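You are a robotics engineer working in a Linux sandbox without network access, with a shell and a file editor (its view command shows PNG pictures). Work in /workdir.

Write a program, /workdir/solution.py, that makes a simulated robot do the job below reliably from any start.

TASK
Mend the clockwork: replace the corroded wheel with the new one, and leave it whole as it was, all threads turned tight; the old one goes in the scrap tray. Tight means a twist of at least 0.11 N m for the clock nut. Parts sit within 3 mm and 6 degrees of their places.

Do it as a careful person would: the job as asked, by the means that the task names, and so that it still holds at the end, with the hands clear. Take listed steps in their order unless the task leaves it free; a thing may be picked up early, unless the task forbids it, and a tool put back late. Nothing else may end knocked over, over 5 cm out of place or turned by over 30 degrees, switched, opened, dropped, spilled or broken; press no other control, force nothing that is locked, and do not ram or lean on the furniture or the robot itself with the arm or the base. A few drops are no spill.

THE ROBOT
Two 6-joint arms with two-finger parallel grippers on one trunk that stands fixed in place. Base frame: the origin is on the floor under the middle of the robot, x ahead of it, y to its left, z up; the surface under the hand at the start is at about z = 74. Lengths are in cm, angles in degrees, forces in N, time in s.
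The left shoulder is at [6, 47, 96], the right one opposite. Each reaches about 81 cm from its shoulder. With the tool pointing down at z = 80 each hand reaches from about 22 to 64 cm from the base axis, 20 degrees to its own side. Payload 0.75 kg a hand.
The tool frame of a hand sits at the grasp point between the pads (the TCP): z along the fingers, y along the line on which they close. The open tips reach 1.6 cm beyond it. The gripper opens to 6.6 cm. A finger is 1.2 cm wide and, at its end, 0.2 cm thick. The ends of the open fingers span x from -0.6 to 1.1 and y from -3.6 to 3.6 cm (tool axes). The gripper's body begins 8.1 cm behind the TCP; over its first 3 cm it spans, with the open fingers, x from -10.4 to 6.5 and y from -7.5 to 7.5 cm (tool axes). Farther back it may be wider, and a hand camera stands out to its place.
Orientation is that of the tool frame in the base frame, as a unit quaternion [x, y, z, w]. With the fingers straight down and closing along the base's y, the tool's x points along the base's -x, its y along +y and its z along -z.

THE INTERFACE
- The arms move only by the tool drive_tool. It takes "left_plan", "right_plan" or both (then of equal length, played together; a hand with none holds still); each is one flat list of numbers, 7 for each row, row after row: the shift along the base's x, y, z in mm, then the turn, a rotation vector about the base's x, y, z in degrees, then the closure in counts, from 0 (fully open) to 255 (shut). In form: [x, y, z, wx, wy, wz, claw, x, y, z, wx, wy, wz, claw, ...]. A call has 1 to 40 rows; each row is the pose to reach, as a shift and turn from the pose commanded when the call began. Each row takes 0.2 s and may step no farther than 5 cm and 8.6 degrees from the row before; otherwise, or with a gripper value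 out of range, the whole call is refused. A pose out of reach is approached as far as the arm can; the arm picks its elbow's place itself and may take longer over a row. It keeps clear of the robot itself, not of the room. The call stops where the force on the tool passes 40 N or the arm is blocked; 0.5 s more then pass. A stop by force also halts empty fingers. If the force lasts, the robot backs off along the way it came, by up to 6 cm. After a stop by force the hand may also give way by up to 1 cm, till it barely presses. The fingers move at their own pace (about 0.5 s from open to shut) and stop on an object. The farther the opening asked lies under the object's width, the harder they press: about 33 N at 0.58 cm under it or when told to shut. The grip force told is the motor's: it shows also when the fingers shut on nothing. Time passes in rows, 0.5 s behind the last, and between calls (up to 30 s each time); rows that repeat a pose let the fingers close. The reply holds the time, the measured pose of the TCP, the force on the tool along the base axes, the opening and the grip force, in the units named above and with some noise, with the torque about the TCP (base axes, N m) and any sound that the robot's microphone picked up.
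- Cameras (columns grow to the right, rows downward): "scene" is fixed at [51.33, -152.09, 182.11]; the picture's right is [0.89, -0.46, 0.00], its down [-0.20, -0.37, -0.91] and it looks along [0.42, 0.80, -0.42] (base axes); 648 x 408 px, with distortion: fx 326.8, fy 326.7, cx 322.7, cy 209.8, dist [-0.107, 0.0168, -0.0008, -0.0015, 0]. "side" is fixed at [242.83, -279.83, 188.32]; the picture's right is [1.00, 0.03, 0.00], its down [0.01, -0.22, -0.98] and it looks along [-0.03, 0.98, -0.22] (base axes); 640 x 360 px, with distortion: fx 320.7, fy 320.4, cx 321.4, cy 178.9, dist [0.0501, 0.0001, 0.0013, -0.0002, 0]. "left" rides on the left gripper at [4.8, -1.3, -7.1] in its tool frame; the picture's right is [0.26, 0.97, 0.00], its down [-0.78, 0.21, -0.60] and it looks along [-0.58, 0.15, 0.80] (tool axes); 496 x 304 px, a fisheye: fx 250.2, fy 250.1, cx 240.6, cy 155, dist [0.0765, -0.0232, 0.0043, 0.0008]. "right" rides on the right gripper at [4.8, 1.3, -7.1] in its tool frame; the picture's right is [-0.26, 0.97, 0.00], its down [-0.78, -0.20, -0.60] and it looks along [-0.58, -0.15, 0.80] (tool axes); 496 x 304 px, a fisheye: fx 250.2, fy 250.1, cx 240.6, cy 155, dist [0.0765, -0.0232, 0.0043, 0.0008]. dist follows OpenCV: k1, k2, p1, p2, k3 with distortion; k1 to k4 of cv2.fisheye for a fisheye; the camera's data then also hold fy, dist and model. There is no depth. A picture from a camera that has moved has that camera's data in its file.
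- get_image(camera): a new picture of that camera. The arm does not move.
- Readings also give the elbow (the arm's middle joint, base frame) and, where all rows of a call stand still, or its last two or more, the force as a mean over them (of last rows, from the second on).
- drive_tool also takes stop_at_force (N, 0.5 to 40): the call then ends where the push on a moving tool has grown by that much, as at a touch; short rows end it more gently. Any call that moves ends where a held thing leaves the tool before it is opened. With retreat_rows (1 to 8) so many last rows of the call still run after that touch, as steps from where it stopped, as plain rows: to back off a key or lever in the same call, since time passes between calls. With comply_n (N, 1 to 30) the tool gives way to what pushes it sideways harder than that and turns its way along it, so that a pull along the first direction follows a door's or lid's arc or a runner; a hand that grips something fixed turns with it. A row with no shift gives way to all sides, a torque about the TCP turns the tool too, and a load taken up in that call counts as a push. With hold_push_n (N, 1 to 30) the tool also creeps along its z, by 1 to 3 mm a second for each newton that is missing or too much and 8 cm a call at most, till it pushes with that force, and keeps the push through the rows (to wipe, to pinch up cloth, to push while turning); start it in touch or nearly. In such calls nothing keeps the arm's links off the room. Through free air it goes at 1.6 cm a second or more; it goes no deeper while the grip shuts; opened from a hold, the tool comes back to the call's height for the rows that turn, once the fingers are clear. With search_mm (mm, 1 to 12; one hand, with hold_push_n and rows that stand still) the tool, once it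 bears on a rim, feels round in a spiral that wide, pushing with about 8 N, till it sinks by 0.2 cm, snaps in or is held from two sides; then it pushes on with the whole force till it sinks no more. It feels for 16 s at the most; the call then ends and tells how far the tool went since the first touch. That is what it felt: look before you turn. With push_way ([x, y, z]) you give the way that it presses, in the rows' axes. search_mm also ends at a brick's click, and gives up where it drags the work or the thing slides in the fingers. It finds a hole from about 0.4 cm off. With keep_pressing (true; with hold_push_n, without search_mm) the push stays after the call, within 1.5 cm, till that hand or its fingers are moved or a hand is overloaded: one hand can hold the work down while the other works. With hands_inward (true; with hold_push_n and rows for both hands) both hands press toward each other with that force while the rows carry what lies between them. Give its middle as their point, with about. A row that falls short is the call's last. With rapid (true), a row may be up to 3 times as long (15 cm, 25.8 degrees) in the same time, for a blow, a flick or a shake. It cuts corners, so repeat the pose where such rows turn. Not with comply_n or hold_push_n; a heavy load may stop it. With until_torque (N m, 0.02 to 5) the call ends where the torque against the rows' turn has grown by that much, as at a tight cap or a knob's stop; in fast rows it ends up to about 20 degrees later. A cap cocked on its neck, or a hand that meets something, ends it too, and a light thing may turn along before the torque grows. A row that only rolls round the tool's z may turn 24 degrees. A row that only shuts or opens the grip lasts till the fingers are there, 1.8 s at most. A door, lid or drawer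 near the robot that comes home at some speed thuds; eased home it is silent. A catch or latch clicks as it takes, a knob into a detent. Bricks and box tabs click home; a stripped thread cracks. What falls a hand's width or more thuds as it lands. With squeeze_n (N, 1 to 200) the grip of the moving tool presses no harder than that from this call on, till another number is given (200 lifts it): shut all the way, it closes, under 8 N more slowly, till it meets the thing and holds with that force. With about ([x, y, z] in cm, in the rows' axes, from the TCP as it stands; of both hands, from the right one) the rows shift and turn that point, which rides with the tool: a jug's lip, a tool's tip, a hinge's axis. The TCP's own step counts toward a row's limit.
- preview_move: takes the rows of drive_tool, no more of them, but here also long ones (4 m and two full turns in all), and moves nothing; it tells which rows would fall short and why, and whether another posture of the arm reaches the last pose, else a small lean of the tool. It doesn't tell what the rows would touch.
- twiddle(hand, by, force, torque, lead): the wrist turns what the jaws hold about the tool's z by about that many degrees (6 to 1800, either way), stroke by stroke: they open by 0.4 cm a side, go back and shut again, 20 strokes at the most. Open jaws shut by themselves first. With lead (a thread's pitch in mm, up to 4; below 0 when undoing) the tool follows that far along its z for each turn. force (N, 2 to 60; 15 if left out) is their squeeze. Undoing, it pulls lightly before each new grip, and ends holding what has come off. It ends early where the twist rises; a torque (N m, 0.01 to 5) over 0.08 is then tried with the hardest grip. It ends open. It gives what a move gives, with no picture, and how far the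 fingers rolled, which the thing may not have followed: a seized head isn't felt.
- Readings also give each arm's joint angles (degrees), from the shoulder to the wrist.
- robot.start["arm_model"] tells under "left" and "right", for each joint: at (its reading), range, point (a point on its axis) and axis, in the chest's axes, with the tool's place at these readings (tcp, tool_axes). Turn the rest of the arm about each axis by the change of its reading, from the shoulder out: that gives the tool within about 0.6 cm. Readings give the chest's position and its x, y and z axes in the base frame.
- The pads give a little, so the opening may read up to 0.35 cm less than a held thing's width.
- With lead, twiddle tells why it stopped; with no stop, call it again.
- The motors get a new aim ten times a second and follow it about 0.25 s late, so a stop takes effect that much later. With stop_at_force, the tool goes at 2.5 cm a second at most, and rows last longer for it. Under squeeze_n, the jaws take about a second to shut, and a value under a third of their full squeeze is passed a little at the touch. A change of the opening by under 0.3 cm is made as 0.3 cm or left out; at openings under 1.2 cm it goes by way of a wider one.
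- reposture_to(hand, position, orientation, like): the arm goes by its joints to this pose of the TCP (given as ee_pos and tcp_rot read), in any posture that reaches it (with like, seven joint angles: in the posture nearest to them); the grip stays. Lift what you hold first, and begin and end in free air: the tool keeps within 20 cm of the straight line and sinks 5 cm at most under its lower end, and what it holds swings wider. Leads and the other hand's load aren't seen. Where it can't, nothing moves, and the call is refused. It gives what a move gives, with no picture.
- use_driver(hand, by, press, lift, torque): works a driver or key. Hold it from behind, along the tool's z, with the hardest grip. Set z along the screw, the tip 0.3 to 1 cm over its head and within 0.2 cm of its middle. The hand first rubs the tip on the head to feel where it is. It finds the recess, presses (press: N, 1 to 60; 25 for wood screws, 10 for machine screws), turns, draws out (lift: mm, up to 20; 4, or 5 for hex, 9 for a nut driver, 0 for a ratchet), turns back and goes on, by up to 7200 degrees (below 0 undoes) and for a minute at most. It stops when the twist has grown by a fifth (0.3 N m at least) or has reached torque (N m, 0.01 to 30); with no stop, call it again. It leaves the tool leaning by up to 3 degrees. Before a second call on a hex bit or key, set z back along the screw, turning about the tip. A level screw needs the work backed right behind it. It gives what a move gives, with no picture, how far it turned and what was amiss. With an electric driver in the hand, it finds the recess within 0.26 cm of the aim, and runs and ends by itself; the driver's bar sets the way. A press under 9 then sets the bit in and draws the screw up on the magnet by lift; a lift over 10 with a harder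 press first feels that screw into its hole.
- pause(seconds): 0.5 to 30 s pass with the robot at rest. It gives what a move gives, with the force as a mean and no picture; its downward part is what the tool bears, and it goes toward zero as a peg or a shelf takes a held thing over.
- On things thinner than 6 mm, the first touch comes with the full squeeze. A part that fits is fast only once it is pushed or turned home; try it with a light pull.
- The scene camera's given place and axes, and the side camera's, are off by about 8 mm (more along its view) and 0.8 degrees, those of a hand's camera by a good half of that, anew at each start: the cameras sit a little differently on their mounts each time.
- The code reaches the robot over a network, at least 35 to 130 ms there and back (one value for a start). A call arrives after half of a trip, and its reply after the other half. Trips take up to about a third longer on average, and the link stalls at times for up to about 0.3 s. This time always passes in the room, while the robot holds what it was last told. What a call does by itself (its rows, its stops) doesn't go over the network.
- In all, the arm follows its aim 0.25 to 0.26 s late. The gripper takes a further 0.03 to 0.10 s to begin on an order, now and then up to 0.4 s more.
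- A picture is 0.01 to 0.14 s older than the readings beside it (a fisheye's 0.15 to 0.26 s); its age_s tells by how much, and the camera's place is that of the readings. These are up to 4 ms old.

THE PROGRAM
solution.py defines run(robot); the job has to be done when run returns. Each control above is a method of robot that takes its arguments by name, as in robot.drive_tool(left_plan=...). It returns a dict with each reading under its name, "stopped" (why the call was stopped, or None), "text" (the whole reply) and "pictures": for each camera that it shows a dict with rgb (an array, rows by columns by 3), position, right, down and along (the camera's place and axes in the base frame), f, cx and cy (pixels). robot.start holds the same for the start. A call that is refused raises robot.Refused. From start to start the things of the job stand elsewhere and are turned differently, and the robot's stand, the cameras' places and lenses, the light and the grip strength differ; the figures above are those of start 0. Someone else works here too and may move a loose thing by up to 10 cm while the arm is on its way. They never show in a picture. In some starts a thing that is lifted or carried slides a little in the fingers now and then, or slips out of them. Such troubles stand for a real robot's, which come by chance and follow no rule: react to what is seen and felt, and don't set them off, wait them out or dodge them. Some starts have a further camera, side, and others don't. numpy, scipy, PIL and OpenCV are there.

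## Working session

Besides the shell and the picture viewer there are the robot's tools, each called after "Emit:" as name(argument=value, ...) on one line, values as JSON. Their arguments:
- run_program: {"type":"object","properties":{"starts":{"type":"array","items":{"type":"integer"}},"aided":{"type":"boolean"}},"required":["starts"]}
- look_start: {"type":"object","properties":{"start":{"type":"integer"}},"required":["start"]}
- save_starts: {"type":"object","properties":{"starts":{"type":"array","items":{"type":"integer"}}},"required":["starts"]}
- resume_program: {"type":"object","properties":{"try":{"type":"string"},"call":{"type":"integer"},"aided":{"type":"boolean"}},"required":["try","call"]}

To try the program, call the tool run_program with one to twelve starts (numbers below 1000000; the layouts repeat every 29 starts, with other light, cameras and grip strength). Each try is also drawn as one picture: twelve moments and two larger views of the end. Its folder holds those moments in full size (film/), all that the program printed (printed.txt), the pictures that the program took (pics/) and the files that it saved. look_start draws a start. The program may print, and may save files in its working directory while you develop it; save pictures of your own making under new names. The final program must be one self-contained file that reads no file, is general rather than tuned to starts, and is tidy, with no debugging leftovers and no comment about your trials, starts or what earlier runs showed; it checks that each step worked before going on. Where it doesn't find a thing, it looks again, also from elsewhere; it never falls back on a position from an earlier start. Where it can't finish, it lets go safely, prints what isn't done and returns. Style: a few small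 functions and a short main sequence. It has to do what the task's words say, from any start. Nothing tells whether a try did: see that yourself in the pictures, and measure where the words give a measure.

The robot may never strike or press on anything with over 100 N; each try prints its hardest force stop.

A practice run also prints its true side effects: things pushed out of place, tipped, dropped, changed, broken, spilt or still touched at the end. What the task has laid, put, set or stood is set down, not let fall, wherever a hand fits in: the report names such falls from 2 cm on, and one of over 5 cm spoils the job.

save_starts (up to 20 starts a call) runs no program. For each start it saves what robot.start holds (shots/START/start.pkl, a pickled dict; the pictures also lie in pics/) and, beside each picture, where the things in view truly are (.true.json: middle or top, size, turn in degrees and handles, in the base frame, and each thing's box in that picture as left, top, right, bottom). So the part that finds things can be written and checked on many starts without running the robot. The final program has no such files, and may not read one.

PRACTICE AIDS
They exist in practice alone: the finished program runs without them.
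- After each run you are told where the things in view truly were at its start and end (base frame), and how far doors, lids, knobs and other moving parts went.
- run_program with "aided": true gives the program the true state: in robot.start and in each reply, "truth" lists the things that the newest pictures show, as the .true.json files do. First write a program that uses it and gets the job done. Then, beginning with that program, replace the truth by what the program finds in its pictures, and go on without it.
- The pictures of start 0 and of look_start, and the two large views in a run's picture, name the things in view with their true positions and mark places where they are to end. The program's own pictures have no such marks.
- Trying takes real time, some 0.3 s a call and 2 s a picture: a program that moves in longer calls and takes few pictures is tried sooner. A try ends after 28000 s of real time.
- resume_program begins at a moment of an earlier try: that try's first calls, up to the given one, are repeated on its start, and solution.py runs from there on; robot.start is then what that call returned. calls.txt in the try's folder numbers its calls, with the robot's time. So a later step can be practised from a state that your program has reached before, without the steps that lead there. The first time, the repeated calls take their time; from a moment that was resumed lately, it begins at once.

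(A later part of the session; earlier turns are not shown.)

```bash
cd /workdir && cat src/c_vision.py src/d_arm.py
```

```text
# ---------------------------------------------------------------- seeing

class View:
    """A picture from a hand's camera, with the place it was taken from."""

    def __init__(self, picture, tool, mount):
        self.lens, self.tool, self.eye = picture, tool, tool @ mount
        self.rgb = picture['rgb'].astype(np.float32)
        self.hidden = np.pad(np.zeros(np.subtract(self.rgb.shape[:2], 6), np.uint8), 3, constant_values=1)

    def pixels(self, points):
        x, y, z = np.moveaxis(apply(inv(self.eye), points), -1, 0)
        radius = np.hypot(x, y) + 1e-9
        angle = np.minimum(np.arctan2(radius, z), 1.4)
        scale = angle * np.polyval([*self.lens['dist'][::-1], 1], angle * angle) / radius
        u, v = self.lens['cx'] + self.lens['f'] * scale * x, self.lens['cy'] + self.lens['fy'] * scale * y
        return np.nan_to_num(np.stack([u, v], -1), nan=-99.0)

    def hide(self, points):
        """Leave out what lies behind the hull of these points."""
        hull = cv2.convexHull(self.pixels(points).round().astype(np.int32))
        cv2.fillConvexPoly(self.hidden, hull, 1)
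        cv2.polylines(self.hidden, [hull], True, 1, 4)

    def shows(self, pixels):
        u, v = np.moveaxis(np.clip(pixels.round().astype(int), 0, np.subtract(self.hidden.shape[::-1], 1)), -1, 0)
        return self.hidden[v, u] == 0

    def colours(self, pixels):
        chunks = np.array_split(pixels.astype(np.float32), len(pixels) // 30000 + 1)
        return np.vstack([cv2.remap(self.rgb, chunk, None, cv2.INTER_LINEAR, borderMode=cv2.BORDER_REPLICATE)
                          for chunk in chunks])

    def trace(self, outline, pose, shifts=0.0):
        """Where an outline's points show from here, and their runs in the picture."""
        placed = moved(outline, pose)
        points, runs = placed[:, :3] + shifts, placed[:, 3:6]
        facing = (np.cross(runs, pose[:3, 2]) * (self.eye[:3, 3] - points)).sum(-1) > 0
        points = points - np.where(facing, outline[:, 9], 0)[..., None] * pose[:3, 2]
        pixels = self.pixels(points)
        return points, pixels, (self.pixels(points + 0.1 * runs) - pixels) * 10

    def edges(self, pixels, runs, colour, reach):
        """For each piece of outline its normal, the distance to the best edge, and whether there is one."""
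        normals = runs[:, ::-1] * (-1, 1) / (norm(runs, axis=1, keepdims=True) + 1e-9)
        steps = np.arange(-reach - 2, reach + 2.1, 0.5)
        across = pixels[:, None] + steps[:, None] * normals[:, None]
        profile = np.mean([self.colours(across + part * runs[:, None]) for part in np.linspace(-0.4, 0.4, 5)], 0)
        slope = -2 * gaussian_filter1d((profile * colour[:, None]).sum(-1), 1.4, order=1)
        before, middle, after = slope[:, :-2], slope[:, 1:-1], slope[:, 2:]
        steps = steps[1:-1]
        peaks = (middle >= before) & (middle > after) & (middle > 2.5) & (abs(steps) <= reach)
        best = np.arange(len(pixels)), (peaks * middle * np.exp(-0.5 * (steps / reach) ** 2)).argmax(1)
        fine = 0.25 * (before - after)[best] / np.minimum((before - 2 * middle + after)[best], -1e-6)
        return normals, steps[best[1]] + fine, peaks[best]


def search(view, outline, pose, span, step, yaws=(0,), allowed=None):
    """The best place for an outline within span of a pose, and how well it matches there (1: fully)."""
    grid = np.arange(-span, span + step / 2, step)
    shifts = np.stack(np.meshgrid(grid, grid, 0.0), -1).reshape(-1, 1, 3)
    if allowed:
        shifts = shifts[allowed(pose[:3, 3] + shifts[:, 0])]
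    best, best_score = pose, 0.0
    for yaw in yaws if len(shifts) else ():
        _, pixels, runs = view.trace(outline, pose @ turn(z=yaw), shifts)
        gap = runs[..., ::-1] * (-step, step) / norm(outline[:, 3:6], axis=1, keepdims=True)
        left, right = view.colours(pixels - gap), view.colours(pixels + gap)
        contrast = ((left - right) * outline[:, 6:9]).sum(-1) / ((left + right).mean(-1) / 2 + 20)
        shown = view.shows(pixels - gap) & view.shows(pixels + gap)
        scores = (np.clip(contrast / 0.15, -1, 1) * shown).sum(1) / np.maximum(shown.sum(1), 0.6 * len(outline))
        if scores.max() > best_score:
            best, best_score = shift(*shifts[scores.argmax(), 0]) @ pose @ turn(z=yaw), scores.max()
    return best, best_score


def fit(sights, pose, about, doubt, reaches=(8, 5, 3, 2, 2)):
    """Move a pose till its outlines lie on edges; gives it with the share of the outline that does.

    sights are pairs of a view and an outline. doubt tells how far the pose may be off, in cm along and
    degrees round the axes of the frame `about`.
    """
    def posed(change):
        return about @ shift(*change[:3]) @ turn(*change[3:]) @ inv(about) @ pose

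    change, stiffness = np.zeros(6), 1 / np.asarray(doubt, float)
    for reach in reaches:
        rows, shown = [], 0
        for view, outline in sights:
            points, pixels, runs = view.trace(outline, posed(change))
            normals, offsets, found = view.edges(pixels, runs, outline[:, 6:9], reach)
            local = apply(inv(posed(change)), points)
            slopes = [((view.pixels(apply(posed(change + d), local)) - pixels) * normals).sum(1) / 1e-3
                      for d in 1e-3 * np.eye(6)]
            rows.append(np.column_stack([*slopes, offsets])[found & view.shows(pixels)])
            shown += max(view.shows(pixels).sum(), len(outline) / 6)
        rows, step = np.vstack(rows), np.zeros(6)
        for _ in range(6):
            weights = 1 / np.hypot(1, (rows[:, 6] - rows[:, :6] @ step) / max(0.4, reach / 5))
            system = np.vstack([rows * weights[:, None], np.c_[np.diag(stiffness), -stiffness * change]])
            step = np.linalg.lstsq(system[:, :6], system[:, 6], rcond=None)[0]
        change += step
    return posed(change), (abs(rows[:, 6] - rows[:, :6] @ step) < 1).sum() / shown


def settle(view, part, pose, about, doubt, yaws, reaches=(6, 4, 3, 2, 2)):
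    """Fit a part's outline, then find its turn among yaws by its marks and fit both."""
    fitted, share = fit([(view, part.outline)], pose, about, doubt, reaches)
    if part.marks is None:
        return fitted, share
    turned, score = search(view, part.marks, fitted, 0, 0.13, yaws)
    if score < 0.4:
        return fitted, 0.0
    return fit([(view, np.vstack([part.outline, part.marks]))], turned, about, doubt, (3, 2, 2))
# ---------------------------------------------------------------- moving

JOINTS = [0, 1, 3, 4, 5, 6]                             # the real joints among the seven readings
PLAY = np.array([0.31, 0.8, 0.38, 0.1, 0.1, 0.32])      # how far each joint trails its command, degrees
SPAN = 60.0                                             # usable distance from shoulder to wrist
WRIST = 20.0                                            # from the wrist to the TCP
ROLL = 165.0                                            # usable roll to either side
CUBE = np.mgrid[-1:1:15j, -1:1:15j, -1:1:15j].reshape(3, -1).T


class Arm:
    """One arm, with its measured joint offsets and camera mount, and the play in its joints."""

    def __init__(self, robot, name):
        self.robot, self.name, self.reply = robot, name, robot.start
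        self.side = 1 if name == 'left' else -1
        model, chest = robot.start['arm_model'][name], np.array(robot.start['chest position'])
        self.rest, self.pivots, self.axes = (np.array(model[key], float)[JOINTS] for key in ('at', 'point', 'axis'))
        self.signs = np.array([-self.side, 1, 1, -self.side, 1, -self.side])    # to count both arms' joints alike
        self.rest, self.pivots, self.axes = self.rest * self.signs, self.pivots + chest, self.axes * self.signs[:, None]
        self.shoulder = self.pivots[1]
        self.tool = frame(Rotation.from_matrix(np.transpose(model['tool_axes'])).as_matrix(), model['tcp'] + chest)
        right, along = (0.256 * self.side, 0.9667, 0), (-0.577, 0.1525 * self.side, 0.8024)
        axes = Rotation.from_matrix(np.transpose([right, np.cross(along, right), along]))
        self.mount = frame(axes.as_matrix(), (4.75, -1.3 * self.side, -7.1))
        self.offsets, self.slack = np.zeros(6), np.zeros(6)
        self.aim, self.claw = DOWN, 0           # the commanded orientation and closure
        self.load, self.held = None, None       # the part in the fingers, and its pose in the tool's frame
        self.snapped = False                    # whether a snap was heard since the last grip

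    def read(self, key):
        return self.reply[f'{self.name}_{key}']

    def angles(self):
        return np.array(self.read('joint angles'), float)[JOINTS] * self.signs

    def reading(self):
        return frame(Rotation.from_quat(self.read('tcp_rot')).as_matrix(), self.read('ee_pos'))

    def kinematics(self, angles, point=(0, 0, 0)):
        """The tool's pose at these angles, and how a point of the tool moves for a degree of each joint."""
        pose, pivots, axes = np.eye(4), [], []
        for pivot, axis, angle in zip(self.pivots, self.axes, angles - self.rest):
            pivots.append(apply(pose, pivot))
            axes.append(pose[:3, :3] @ axis)
            pose = pose @ shift(*pivot) @ turn(*axis * angle) @ shift(*-pivot)
        pose = pose @ self.tool
        return pose, np.hstack([np.radians(np.cross(axes, apply(pose, point) - pivots)), axes]).T

    def solve(self, goal, angles):
        weights = np.array([1, 1, 1, 0.2, 0.2, 0.2])
        for _ in range(30):
            pose, slopes = self.kinematics(angles)
            system = np.vstack([slopes * weights[:, None], 0.003 * np.eye(6)])
            step = np.linalg.lstsq(system, np.r_[twist(pose, goal) * weights, np.zeros(6)], rcond=None)[0]
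            angles = angles + step / max(1, abs(step).max() / 15)
            if abs(step).max() < 0.005:
                break
        return angles

    def corrected(self, angles, reading, offsets):
        return self.kinematics(angles + offsets)[0] @ inv(self.kinematics(angles)[0]) @ reading

    def pose(self):
        return self.corrected(self.angles(), self.reading(), self.offsets)

    def outward(self, position):
        """The direction from the shoulder to a place."""
        return bearing(np.subtract(position[:2], self.shoulder[:2]))

    def lean(self, positions):
        """How far an upright tool has to lean to reach these places."""
        far = norm(positions[..., :2] - self.shoulder[:2], axis=-1)[..., None]
        high = positions[..., 2:] - self.shoulder[2]
        leans = np.radians(np.arange(0, 45, 0.25))
        beyond = np.hypot(far - WRIST * np.sin(leans), high + WRIST * np.cos(leans)) > SPAN
        return 0.25 * beyond.sum(-1)

    def grasp(self, part, pitch=0.0):
        """The tool's pose in a part's frame."""
        tips = shift(z=part.tips) @ turn(y=-pitch) @ shift(x=PADS, z=TIPS) @ DOWN
        if part is DIAL:    # by its ring, next to six o'clock
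            return turn(z=7.5 * self.side) @ shift(x=-6.42) @ turn(z=-90 * self.side) @ tips
        return tips

    def reaches(self, goal):
        return norm(apply(goal, (0, 0, -WRIST)) - self.shoulder) <= SPAN

    def pitch(self, part, pose):
        """How far the tool has to lean forward to lift a part from this pose."""
        return next((k for k in range(45) if self.reaches(shift(z=2) @ pose @ self.grasp(part, k))), 45)

    def reachable(self, goal, point=(0, 0, 0)):
        """The goal, leaning about a point of the tool as far as the arm's length asks."""
        pivot = apply(goal, point)
        axis = polar(0.25, self.outward(pivot) - 90)
        for _ in range(160):
            if self.reaches(goal):
                break
            goal = shift(*pivot) @ turn(*axis) @ shift(*-pivot) @ goal
        return goal

    def drive(self, rows, **options):
        """Play rows of shift (cm) and turn; tells whether they ran to their end."""
        before = self.angles()
        plan = [float(value) for row in rows for value in (*10 * np.array(row[:3]), *row[3:], self.claw)]
        self.reply = self.robot.drive_tool(**{f'{self.name}_plan': plan}, **options)
        self.aim = turn(*rows[-1][3:]) @ self.aim
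        self.snapped |= 'heard: snap' in self.reply['text']
        if self.reply['stopped'] or norm(twist(self.aim, self.reading())[3:]) > 5:
            self.aim = self.reading()
        went = self.angles() - before
        self.slack = np.where(abs(went) > 0.25, np.sign(went) * PLAY, self.slack)
        if self.load and self.read('gripper_width') < self.load.width - 0.6:
            raise Lost(f'the {self.load.name} slipped out of the fingers')
        return not self.reply['stopped']

    def course(self, goal):
        """The joints' readings, and how far they have to turn to bring the tool to a pose."""
        start = self.solve(self.reading(), self.angles())
        true = start + self.offsets
        seed = true + np.eye(6)[5] * -wrap(heading(goal) - heading(self.pose()))
        end = self.solve(self.kinematics(true)[0] @ inv(self.pose()) @ self.reachable(goal), seed) - self.offsets
        end[5] = np.clip(wrap(end[5]), -ROLL, ROLL)
        return start, np.where(abs(end - start) > (0.05, 0.1, 0.1, 0.2, 0.1, 0.15), end - start, 0)

    def move(self, goal):
        """Go straight to a pose, leading each joint by its play."""
        start, way = self.course(goal)
        lead = np.where(way != 0, np.sign(way) * PLAY, self.slack)
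        first, last = self.kinematics(start)[0], self.kinematics(start + way)[0]
        turned = max(norm(self.kinematics(start + part * way)[1][3:] @ way) for part in (0, 0.5, 1))
        count = int(max(norm(twist(first, last)[:3]) / 3.5, turned / 7)) + 1
        path = [self.kinematics(start + self.slack)[0]]
        for part in np.linspace(0, 1, count + 1):
            bow = (first + part * (last - first) - self.kinematics(start + part * way)[0])[:3, 3]
            path.append(shift(*bow) @ self.kinematics(start + lead + part * way)[0])
        path.append(path[-1])
        for begin in range(0, count + 2, 24):
            if not self.drive([twist(path[begin], pose) for pose in path[begin + 1:begin + 25]]):
                return False
        went = self.solve(self.reading(), self.angles()) - start
        self.slack = np.where(abs(went) > 0.08, np.sign(went) * PLAY, np.clip(lead + way - went, -PLAY, PLAY))
        return True

    def nudge(self, error, point, rolling):
        """One small step: the shift that, through the joints' play, best takes out the error at a point."""
        before, error = self.angles(), np.r_[np.clip(error[:3], -1.2, 1.2), np.clip(error[3:], -5, 5)]
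        joints = inv(self.kinematics(before + self.slack)[1])[:, :3]
        slopes = self.kinematics(before + self.offsets, point)[1]
        weights, best = np.array([1, 1, 0.4, 0.02, 0.02, 0.01]), error[:3]
        for spread in (1, 0.25, 0.06):
            shifts = best + spread * CUBE
            leads = self.slack + shifts @ joints.T
            ways = leads - np.clip(leads, -PLAY, PLAY)
            if rolling:
                ways[:, 5] = ways[:, 0] - error[5]
            costs = (((ways @ slopes.T - error) * weights) ** 2).sum(1) + 0.002 * ((shifts - error[:3]) ** 2).sum(1)
            best, lead, way = (values[costs.argmin()] for values in (shifts, leads, ways))
        roll = way[5] + np.sign(way[5]) * PLAY[5] - lead[5] if rolling and abs(way[5]) > 0.08 else 0
        lead[5] += roll
        self.drive([np.r_[best, roll * self.aim[:3, 2]]])
        went = self.angles() - before
        self.slack = np.where(abs(went) > 0.05, np.sign(went) * PLAY, np.clip(lead, -PLAY, PLAY))

    def error(self, goal, point=(0, 0, 0)):
        return twist(self.pose() @ shift(*point), goal @ shift(*point))

    def servo(self, goal, near=0.1, level=0.25, point=(0, 0, 0), turned=None):
        """Close in on a pose till a point of the tool is near it and level with it, and turned like it."""
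        goal = self.reachable(goal, point)
        for attempt in range(12):
            error = self.error(goal, point)
            error[2] *= abs(error[2]) > level
            askew = norm(error[3:]) > (1.8 if attempt < 5 else 4)
            if norm(error[:2]) < near and not error[2] and abs(error[5]) < (turned or 9) and not askew:
                return
            if askew and attempt < 8 or norm(error[:3]) > 1.5:
                self.move(goal)
            else:
                self.nudge(error, point, bool(turned))

    def slide(self, goal, point=(0, 0, 0), force=7.0, guided=0.0):
        """Go straight up or down to a goal, unless held back with this force; gives the way that is left.

        The tool steers for the goal, but over the last `guided` cm it lets the work guide it.
        """
        goal = self.reachable(goal, point)
        way = self.error(goal, point)[2]
        sense = np.sign(way)
        for count in range(int(abs(way) / 0.1) + 8):
            error = self.error(goal, point)
            if sense * error[2] < 0.06 or count and -sense * self.read('ft_force')[2] > force:
                break
            step, free = np.array([0, 0, sense * min(0.25, abs(error[2])), 0, 0, 0]), abs(error[2]) > guided
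            if free or not count:
                self.nudge(step + free * error * (1, 1, 0, 0, 0, 1), point, True)
            else:
                read, true = (self.kinematics(self.angles() + offsets)[1] for offsets in (0, self.offsets))
                self.drive([read @ np.linalg.solve(true, step)])
        return sense * self.error(goal, point)[2]

    def feel(self):
        """Feel round on a rim till the load sinks in."""
        self.drive([np.zeros(6)] * 2, hold_push_n=2, search_mm=4, push_way=[0, 0, -1])

    def roll(self, angle, rise=0.0, centre=0.0, **options):
        """Turn clockwise, as seen from above, about a point on the tool's x."""
        count, lever = int(abs(angle) / (8 if centre else 20)) + 1, centre * self.aim[:3, 0]
        rows = [np.r_[0, 0, rise, angle * self.aim[:3, 2]] * min(1, k / count) for k in range(1, count + 2)]
        self.drive([row + np.r_[lever - apply(turn(*row[3:]), lever), 0, 0, 0] for row in rows], **options)

    def grip(self, width, rows=3):
        self.claw = round(np.interp(width, (0, 1, 1.9, 3.5, 5, 6.6), (255, 220, 180, 120, 60, 0)))
        self.drive([np.zeros(6)] * rows)
        return self.read('gripper_width')

    def picture(self):
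        return self.robot.get_image(camera=self.name)['pictures'][self.name]

    def look(self):
        view = View(self.picture(), self.pose(), self.mount)
        for sign in (1, -1):
            view.hide(apply(view.tool, finger_hull(self.read('gripper_width'), sign)))
        if self.load:
            self.see_load(view)
        return view

    def grab(self, part, pose):
        """Shut the fingers on a part that is at this pose; tells whether they hold it."""
        held = inv(self.pose()) @ pose
        if abs(self.grip(0) - part.width) > 0.4:
            return False
        self.load, self.held, self.snapped = part, shift(y=-(held @ self.grasp(part))[1, 3]) @ held, False
        return True

    def ease(self):
        self.nudge(np.array([0, 0, 0.1, 0, 0, 0]), (0, 0, 0), False)

    def let_go(self):
        """Ease the push, open the fingers a little and lift them clear."""
        part, self.load = self.load, None
        self.ease()
        self.grip(max(self.read('gripper_width'), part.width if part else 0) + 1.5)
        self.move(shift(z=3) @ self.pose())

    def see_load(self, view):
        """Measure how the part sits in the fingers, then leave it out of the view."""
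        part, pose = self.load, view.tool @ self.held
        pads = view.tool @ shift(x=PADS, z=1)
        if part is DIAL:
            pose, share = settle(view, part, pose, pads, (0.5, 0.2, 0.4, 5, 3, 4), np.arange(-12, 12, 0.5),
                                 (16, 12, 8, 5, 3, 2))
        else:
            pose, _ = search(view, part.outline, pose, 0.72, 0.08,
                             allowed=lambda places: abs(apply(inv(view.tool), places)[:, 1]) < 0.12)
            pose, share = settle(view, part, pose, pads, (0.4, 0.06, 0.2, 1, 3, 3), np.arange(-30, 30, 0.5))
        if share > 0.5:
            self.held = inv(view.tool) @ pose
        radii, heights = (4.85, 8.1) if part is DIAL else (0, part.radius), (0, min(part.height, 1.5))
        for angle in range(0, 360, 15):
            sector = [polar(radius, angle + step, z) for radius in radii for step in (0, 15) for z in heights]
            view.hide(apply(view.tool @ self.held, sector))

    def measure_mount(self):
        """Find how the camera sits from its view of the fingers at three openings."""
        sights = []
        for width in (1.5, 3.5, 6.6):
            edges = finger_edges(self.grip(width, 4), self.side)
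            sights.append((View(self.picture(), DOWN, self.mount), edges))
        guesses = [search(*sights[-1], shift(z=z) @ DOWN, 1.2, 0.1)[0] for z in np.arange(-1, 1.1, 0.4)]
        fits = [fit(sights, guess, DOWN @ self.mount, (1, 1, 1, 1.5, 1.5, 1.5), (10, 7, 5, 3, 2, 2))
                for guess in guesses]
        tool, share = max(fits, key=lambda result: result[1])
        if share > 0.55:
            self.mount = inv(tool) @ DOWN @ self.mount
        return share > 0.55
```

```bash
cd /workdir && cat src/e_table.py src/f_bench.py
```

```text
# ---------------------------------------------------------------- the table
# Places on the table are complex numbers here, x + iy.

CELLS = np.arange(10, 85)[:, None] + 1j * np.arange(-75, 76)
TURNS = np.exp(1j * np.radians(np.arange(0, 360, 15)))
BODY = np.array([x + 1j * y for x in (-6.5, -2, 2, 6, 10.4) for y in (-7.5, 0, 7.5)])   # the gripper from above


def spot_of(pose):
    return pose[0, 3] + 1j * pose[1, 3]


def points_at(spots, z=TABLE):
    return np.stack(np.broadcast_arrays(np.real(spots), np.imag(spots), z), -1)


def cells_in(pose, x, y):
    return (abs(apply(inv(pose), points_at(CELLS))[..., :2]) < (x, y)).all(-1)


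def wood_cells(view, clock):
    """The cells that show the colour of the table round the clock."""
    pixels = view.pixels(points_at(CELLS))
    red, green, blue = np.moveaxis(cv2.GaussianBlur(view.colours(pixels), (0, 0), 0.6), -1, 0)
    warmth, shown = (red - blue) / (red + blue + 20), view.shows(pixels)
    away = CELLS - spot_of(clock)
    sample = shown & (abs(abs(away) - 23) < 7) & (abs(away.real) < 13)
    if sample.sum() < 30:
        return np.zeros_like(shown)
    return shown & (warmth > np.median(warmth[sample]) - 0.065) & (green < 1.5 * np.median(green[sample]))


def distance_to(cells, spots):
    """How far places are from a set of cells (below zero inside it)."""
    field = distance_transform_edt(~cells) - distance_transform_edt(cells)
    spots = spots - CELLS[0, 0]
    return map_coordinates(field, [spots.real, spots.imag], order=1, mode='nearest') - 0.5


class Table:
    """Where the table is bare, and where the loose things lie or are to be put."""

    def __init__(self):
        self.clock, self.places = np.eye(4), {}
        self.wood = np.zeros(CELLS.shape, bool)

    def standing(self):
        """The cells behind the clock that are neither bare nor the tray: things stand there."""
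        tray = cells_in(self.places[TRAY], 8, 7) if TRAY in self.places else False
        return binary_opening(~(self.wood | tray) & (CELLS.real > self.clock[0, 3] + 12), np.ones((3, 5)))

    def apart(self, spots, but):
        """How far places are from the clock and from the loose things other than those named."""
        gaps = [distance_to(cells_in(self.clock, 11.5, 11.5), spots)]
        for part, pose in self.places.items():
            if part not in but:
                gaps += [abs(spots - complex(*apply(pose, (x, 0, 0))[:2])) - part.radius
                         for x in np.linspace(0, part.blade, 3)]
        return np.min(gaps, 0)

    def awkwardness(self, arm, part, spots):
        """For each place and turn of a part, how badly a hand gets at it."""
        grasp = arm.grasp(part) @ DOWN
        tcp, ahead = spots[:, None] + TURNS * spot_of(grasp), TURNS * np.exp(1j * np.radians(heading(grasp)))
        tall = self.standing() | (abs(CELLS - spot_of(self.clock)) < (9 if part.tips < 0.5 else 2)) | (CELLS.real < 16)
        room = distance_to(tall, tcp[..., None] + ahead[:, None] * BODY).min(-1)
        outward = tcp - complex(*arm.shoulder[:2])
        roll = np.degrees(abs(np.angle(ahead / outward)))
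        lean = arm.lean(points_at(tcp, TABLE + 3)) + arm.lean(points_at(spots, TABLE + 4))[:, None]
        cramped = np.maximum(0, 1.5 - room) + np.maximum(0, 25 - tcp.real) + np.maximum(0, 27 - abs(outward))
        return 10 * cramped + lean * (0.3 + lean / 20 + roll / 30) + roll / 60 + 100 * (roll > 140)

    def facing(self, arm, part, pose):
        """A round part's pose, turned the way in which a hand gets at it best."""
        best = self.awkwardness(arm, part, np.array([spot_of(pose)]))[0].argmin()
        return shift(*pose[:3, 3]) @ turn(z=np.degrees(np.angle(TURNS[best])))

    def free_place(self, part, arms):
        """The best bare place for a part within the reach of these arms."""
        spots = CELLS[self.wood & (CELLS.real < self.clock[0, 3] + 14)]
        body = spots[:, None, None] + TURNS[:, None] * np.linspace(0, part.blade, 3)
        gap = np.minimum(self.apart(body, [part]), distance_to(self.standing(), body)) - part.radius
        gap = np.minimum(gap, distance_to(~self.wood, body) - min(part.radius, 4.5)).min(-1)
        spots, gap = spots[gap.max(1) > 0.5], gap[gap.max(1) > 0.5]
        if not len(spots):
            raise Trouble(f'there is no room for the {part.name}')
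        cost = 6 * np.maximum(0, 2.8 - gap) + 0.1 * abs(spots - spot_of(self.clock))[:, None]
        cost += 0.3 * np.maximum(0, spots.real - self.clock[0, 3] - 3)[:, None]
        for arm in arms:
            awkward = self.awkwardness(arm, part, spots)
            cost += awkward.min(1, keepdims=True) if part.marks is None else awkward
        where, way = np.unravel_index(cost.argmin(), cost.shape)
        return flat(points_at(spots[where]), np.degrees(np.angle(TURNS[way])))
# ---------------------------------------------------------------- finding things

# Places of the tool for measuring an arm against the clock: ahead, to the left and up from it, and turned by.
FAR_VIEWS = ((-10, 0, 26, 0), (-17, 0, 19, 0), (-12, 10, 22, -35), (-12, -10, 22, 35))
NEAR_VIEWS = ((-3, 0, 20, -70), (-3, 0, 20, 70), (-3, 0, 20, 0))
MIDDLE = shift(z=9)
LOOKOUTS = ((45, 33), (28, 14), (28, 35))   # where each hand looks over its half of the table


def unshaded(outline, eye, radius, z):
    """The part of an outline that a level disc about the z axis does not hide from the eye."""
    points = outline[:, :3]
    crossing = points + (eye - points) * (z - points[:, 2:]) / (eye[2] - points[:, 2:])
    return outline[norm(crossing[:, :2], axis=1) > radius]


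def levelled(clock):
    return flat(apply(clock @ MIDDLE, (0, 0, 0)), heading(clock))


def raised(pose, height=CARRY):
    return shift(z=max(0, height - pose[2, 3])) @ pose


class Bench:
    """The two arms and all that they have seen of the table."""

    def __init__(self, robot):
        self.arms = [Arm(robot, 'left'), Arm(robot, 'right')]
        self.clock, self.fitted = np.eye(4), {*FRONT, OLD_WHEEL}    # where the clock is, and the parts on it
        self.sightings, self.table, self.busy = [], Table(), None
        self.worker, self.helper = self.arms

    def lowest(self, arm, pose):
        """The least height at which the tool and its load clear the clock and whatever lies on the table."""
        load = [polar(radius, angle, z) for radius, *ends in arm.load.solid for z in ends for angle in range(0, 360, 15)]
        load += [(x, 0, 0) for x in np.linspace(0, arm.load.blade, 5)]
        points = apply(inv(self.clock) @ pose, np.vstack([apply(arm.held, load), points_at(-BODY, -8.1)]))
        far, side = norm(points[:, :2], axis=1), abs(points[:, :2]).max(1)
        tiers = np.select([far < 3.3, far < 11, side < 13.3], [14.8, 11.4 + (MINUTE_HAND in self.fitted), 7.8], 4.5)
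        return pose[2, 3] + (tiers - points[:, 2]).max()

    def low_way(self, arm, goal):
        """The corners of a way on which a load is carried no higher than need be."""
        (start, way), here = arm.course(goal), arm.pose()
        parts = np.linspace(0, 1, 40)
        poses = [frame(arm.kinematics(start + arm.offsets + part * way)[0][:3, :3], (here + part * (goal - here))[:3, 3])
                 for part in parts]
        heights = np.array([self.lowest(arm, pose) for pose in poses])
        heights = np.minimum(np.maximum.accumulate(heights), np.maximum.accumulate(heights[::-1])[::-1])
        corners = cv2.approxPolyDP(np.float32(list(enumerate(heights))), 0.5, False)[:, 0]
        return [shift(z=height - poses[int(k)][2, 3]) @ poses[int(k)] for k, height in corners]

    def travel(self, arm, goal):
        """Go to a pose, over all that is in the way if it is far, with the other arm drawn back."""
        if self.busy not in (arm, None):
            self.rest(self.busy)
        self.busy, here, corners = arm, arm.pose(), []
        way = twist(here, goal)
        if norm(way[:2]) > 3 or norm(way[3:]) > 25:
            corners = self.low_way(arm, goal) if arm.load else [raised(here), raised(goal)]
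        for pose in *corners, goal:
            if pose is goal or norm(arm.error(pose) / (1, 1, 1, 5, 5, 5)) > 0.6:
                if not (arm.move(pose) or arm.move(pose)):
                    raise Trouble(f'the {arm.name} arm was stopped on its way')

    def overlook(self, arm, x, y):
        self.travel(arm, flat((x, y * arm.side)) @ shift(z=28) @ DOWN)
        if arm.claw and not arm.load:
            arm.grip(6.6)

    def rest(self, arm):
        self.overlook(arm, 28, 35)
        self.busy = None

    def clock_outline(self, view):
        if DIAL not in self.fitted:
            return PLATE
        eye = apply(inv(self.clock), view.eye[:3, 3])
        plate = unshaded(unshaded(PLATE, eye, 8.3, 9.7), eye, 8.3, 8.8)
        return np.vstack([plate, moved(np.vstack([DIAL.outline, DIAL.marks]), shift(*DIAL.seat))])

    def find_clock(self, arm):
        """Look for the clock from above: by its dial, or by its plate while the dial is off."""
        face, marks = moved(DIAL.outline, shift(*DIAL.seat)), moved(DIAL.marks, shift(*DIAL.seat))
        for place in ((36, 4), (36, -12), (28, -4), (44, 16), (44, -24)):
            self.overlook(arm, *place)
            view = arm.look()
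            around = flat(view.tool[:3, 3] + (8, 0, 0), heading(self.clock))
            if DIAL in self.fitted:
                clock, _ = search(view, face[::4], around, 22, 0.5)
                clock, _ = fit([(view, face)], clock, clock @ MIDDLE, (2, 2, 2, 3, 3, 0.01), (10, 8, 5, 3, 2))
                clock, score = search(view, np.vstack([PLATE[:120:3], marks]), clock, 0, 0.2, range(360))
            else:
                clock, score = search(view, PLATE[::3], around, 22, 0.5, range(-42, 43, 3))
            if score > 0.5:
                self.clock = self.table.clock = levelled(clock)
                return
        raise Trouble('the clock was not found')

    def calibrate(self, arm, viewpoints):
        """Look at the clock from several places; fit its place and all joint offsets to what is seen."""
        for ahead, left, up, yaw in viewpoints:
            middle = self.clock[:3, 3]
            short = max(0, norm((middle - arm.shoulder)[:2]) - 58)
            lean = np.degrees(np.arctan2(short, up))
            place = flat(middle, arm.outward(middle)) @ shift(ahead - short, left, up)
            self.travel(arm, place @ turn(y=-lean) @ turn(z=yaw) @ DOWN)
            view = arm.look()
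            outline = self.clock_outline(view)
            clock, _ = search(view, outline[::5], self.clock, 6, 0.4, (-6, -3, 0, 3, 6))
            clock, share = fit([(view, outline)], clock, clock @ MIDDLE, (2, 2, 2, 4, 4, 4), (10, 8, 5, 3, 2, 2))
            if share > 0.5:
                self.sightings.append((arm, arm.angles(), arm.reading(), inv(view.tool) @ clock @ MIDDLE))
                self.adjust()
        if sum(sighting[0] is arm for sighting in self.sightings) < 2:
            raise Trouble(f'the {arm.name} hand does not see the clock')

    def adjust(self):
        def misses(guess):
            middle, offsets = flat(guess, guess[2]) @ MIDDLE, dict(zip(self.arms, guess[3:].reshape(2, 6)))
            errors = [twist(middle, arm.corrected(angles, reading, offsets[arm]) @ seen)
                      for arm, angles, reading, seen in self.sightings]
            return np.r_[np.ravel(np.divide(errors, (0.07, 0.07, 0.07, 0.25, 0.25, 0.2))), guess[3:] / 2]

        guess = np.r_[self.clock[:2, 3], heading(self.clock), self.arms[0].offsets, self.arms[1].offsets]
        guess = least_squares(misses, guess, loss='soft_l1').x
        self.clock = flat(guess, guess[2])
        self.arms[0].offsets, self.arms[1].offsets = guess[3:].reshape(2, 6)

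    def measure_arms(self):
        """Calibrate both arms on the clock and give the work to the one that reaches it better."""
        for arm in self.arms:
            if not (arm.measure_mount() or arm.move(shift(x=6) @ arm.pose()) and arm.measure_mount()):
                raise Trouble(f'the {arm.name} camera does not show its fingers')
            self.rest(arm)
        self.find_clock(self.arms[0])
        for arm in self.arms:
            self.calibrate(arm, FAR_VIEWS)
        self.worker, self.helper = sorted(self.arms, key=lambda arm: norm(self.clock[:3, 3] - arm.shoulder))
        self.calibrate(self.worker, NEAR_VIEWS)
        self.table.clock = self.clock

    def see_clock(self, arm):
        """Measure the load and the clock from where the hand is; gives the view, if the clock is where it was."""
        view, before = arm.look(), levelled(self.clock)
        clock, share = fit([(view, self.clock_outline(view))], before, before @ MIDDLE, (0.5, 0.5, 0.1, 0.15, 0.15, 2))
        if share > 0.5:
            self.clock = clock
            return view

    def sight(self, view, part, around, span, step):
        """Search a view for a loose thing; gives how well it matches, and its pose."""
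        others = [spot_of(pose) for other, pose in self.table.places.items() if other.radius < 2 and other is not part]

        def allowed(points):
            spots = points[:, 0] + 1j * points[:, 1]
            return (abs(spots - spot_of(self.clock)) > 11) & (abs(spots[:, None] - others) > 1.5).all(1)

        yaws = range(0, 180, 15) if part is TRAY else (0,)
        pose, score = search(view, part.outline, around, span, step, yaws, allowed)
        if score < 0.7:
            return 0, around
        pose, share = settle(view, part, pose, pose, (1, 1, 0.1, 0.2, 0.2, 10), np.arange(0, 360, 0.75))
        return (score, pose) if share > 0.5 else (0, around)

    def survey(self, parts):
        """Look over the whole table for where it is bare and where these things lie."""
        scores = dict.fromkeys(parts, 0.78)
        for arm in self.worker, self.helper:
            for place in LOOKOUTS:
                self.overlook(arm, *place)
                view = arm.look()
                self.table.wood |= wood_cells(view, self.clock)
                for part in parts:
                    step = np.clip(part.radius / 6, 0.25, 1)
                    score, pose = self.sight(view, part, flat(view.tool[:3, 3] + (14, 0, 0)), 26, step)
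                    if score > scores[part]:
                        scores[part], self.table.places[part] = score, pose
        for part in parts:
            if scores[part] == 0.78:
                raise Trouble(f'the {part.name} was not found')

    def nearest(self, pose):
        return min(self.arms, key=lambda arm: norm(pose[:3, 3] - arm.shoulder))

    def see_tray(self):
        tray = self.table.places[TRAY]
        arm = self.nearest(tray)
        self.travel(arm, flat(tray[:2, 3], arm.outward(tray[:2, 3])) @ shift(x=-5, z=24) @ DOWN)
        arm.grip(6.6)
        score, self.table.places[TRAY] = self.sight(arm.look(), TRAY, tray, 12, 0.75)
        if not score:
            self.survey([TRAY])

    def plan(self):
        """Find the tray and the new wheel, and choose a place for each part that comes off."""
        self.survey([TRAY, NEW_WHEEL])
        for part in DIAL, OLD_WHEEL, MINUTE_HAND, HOUR_HAND, NUT:
            self.table.places[part] = self.table.free_place(part, self.arms if part is OLD_WHEEL else [self.worker])
```

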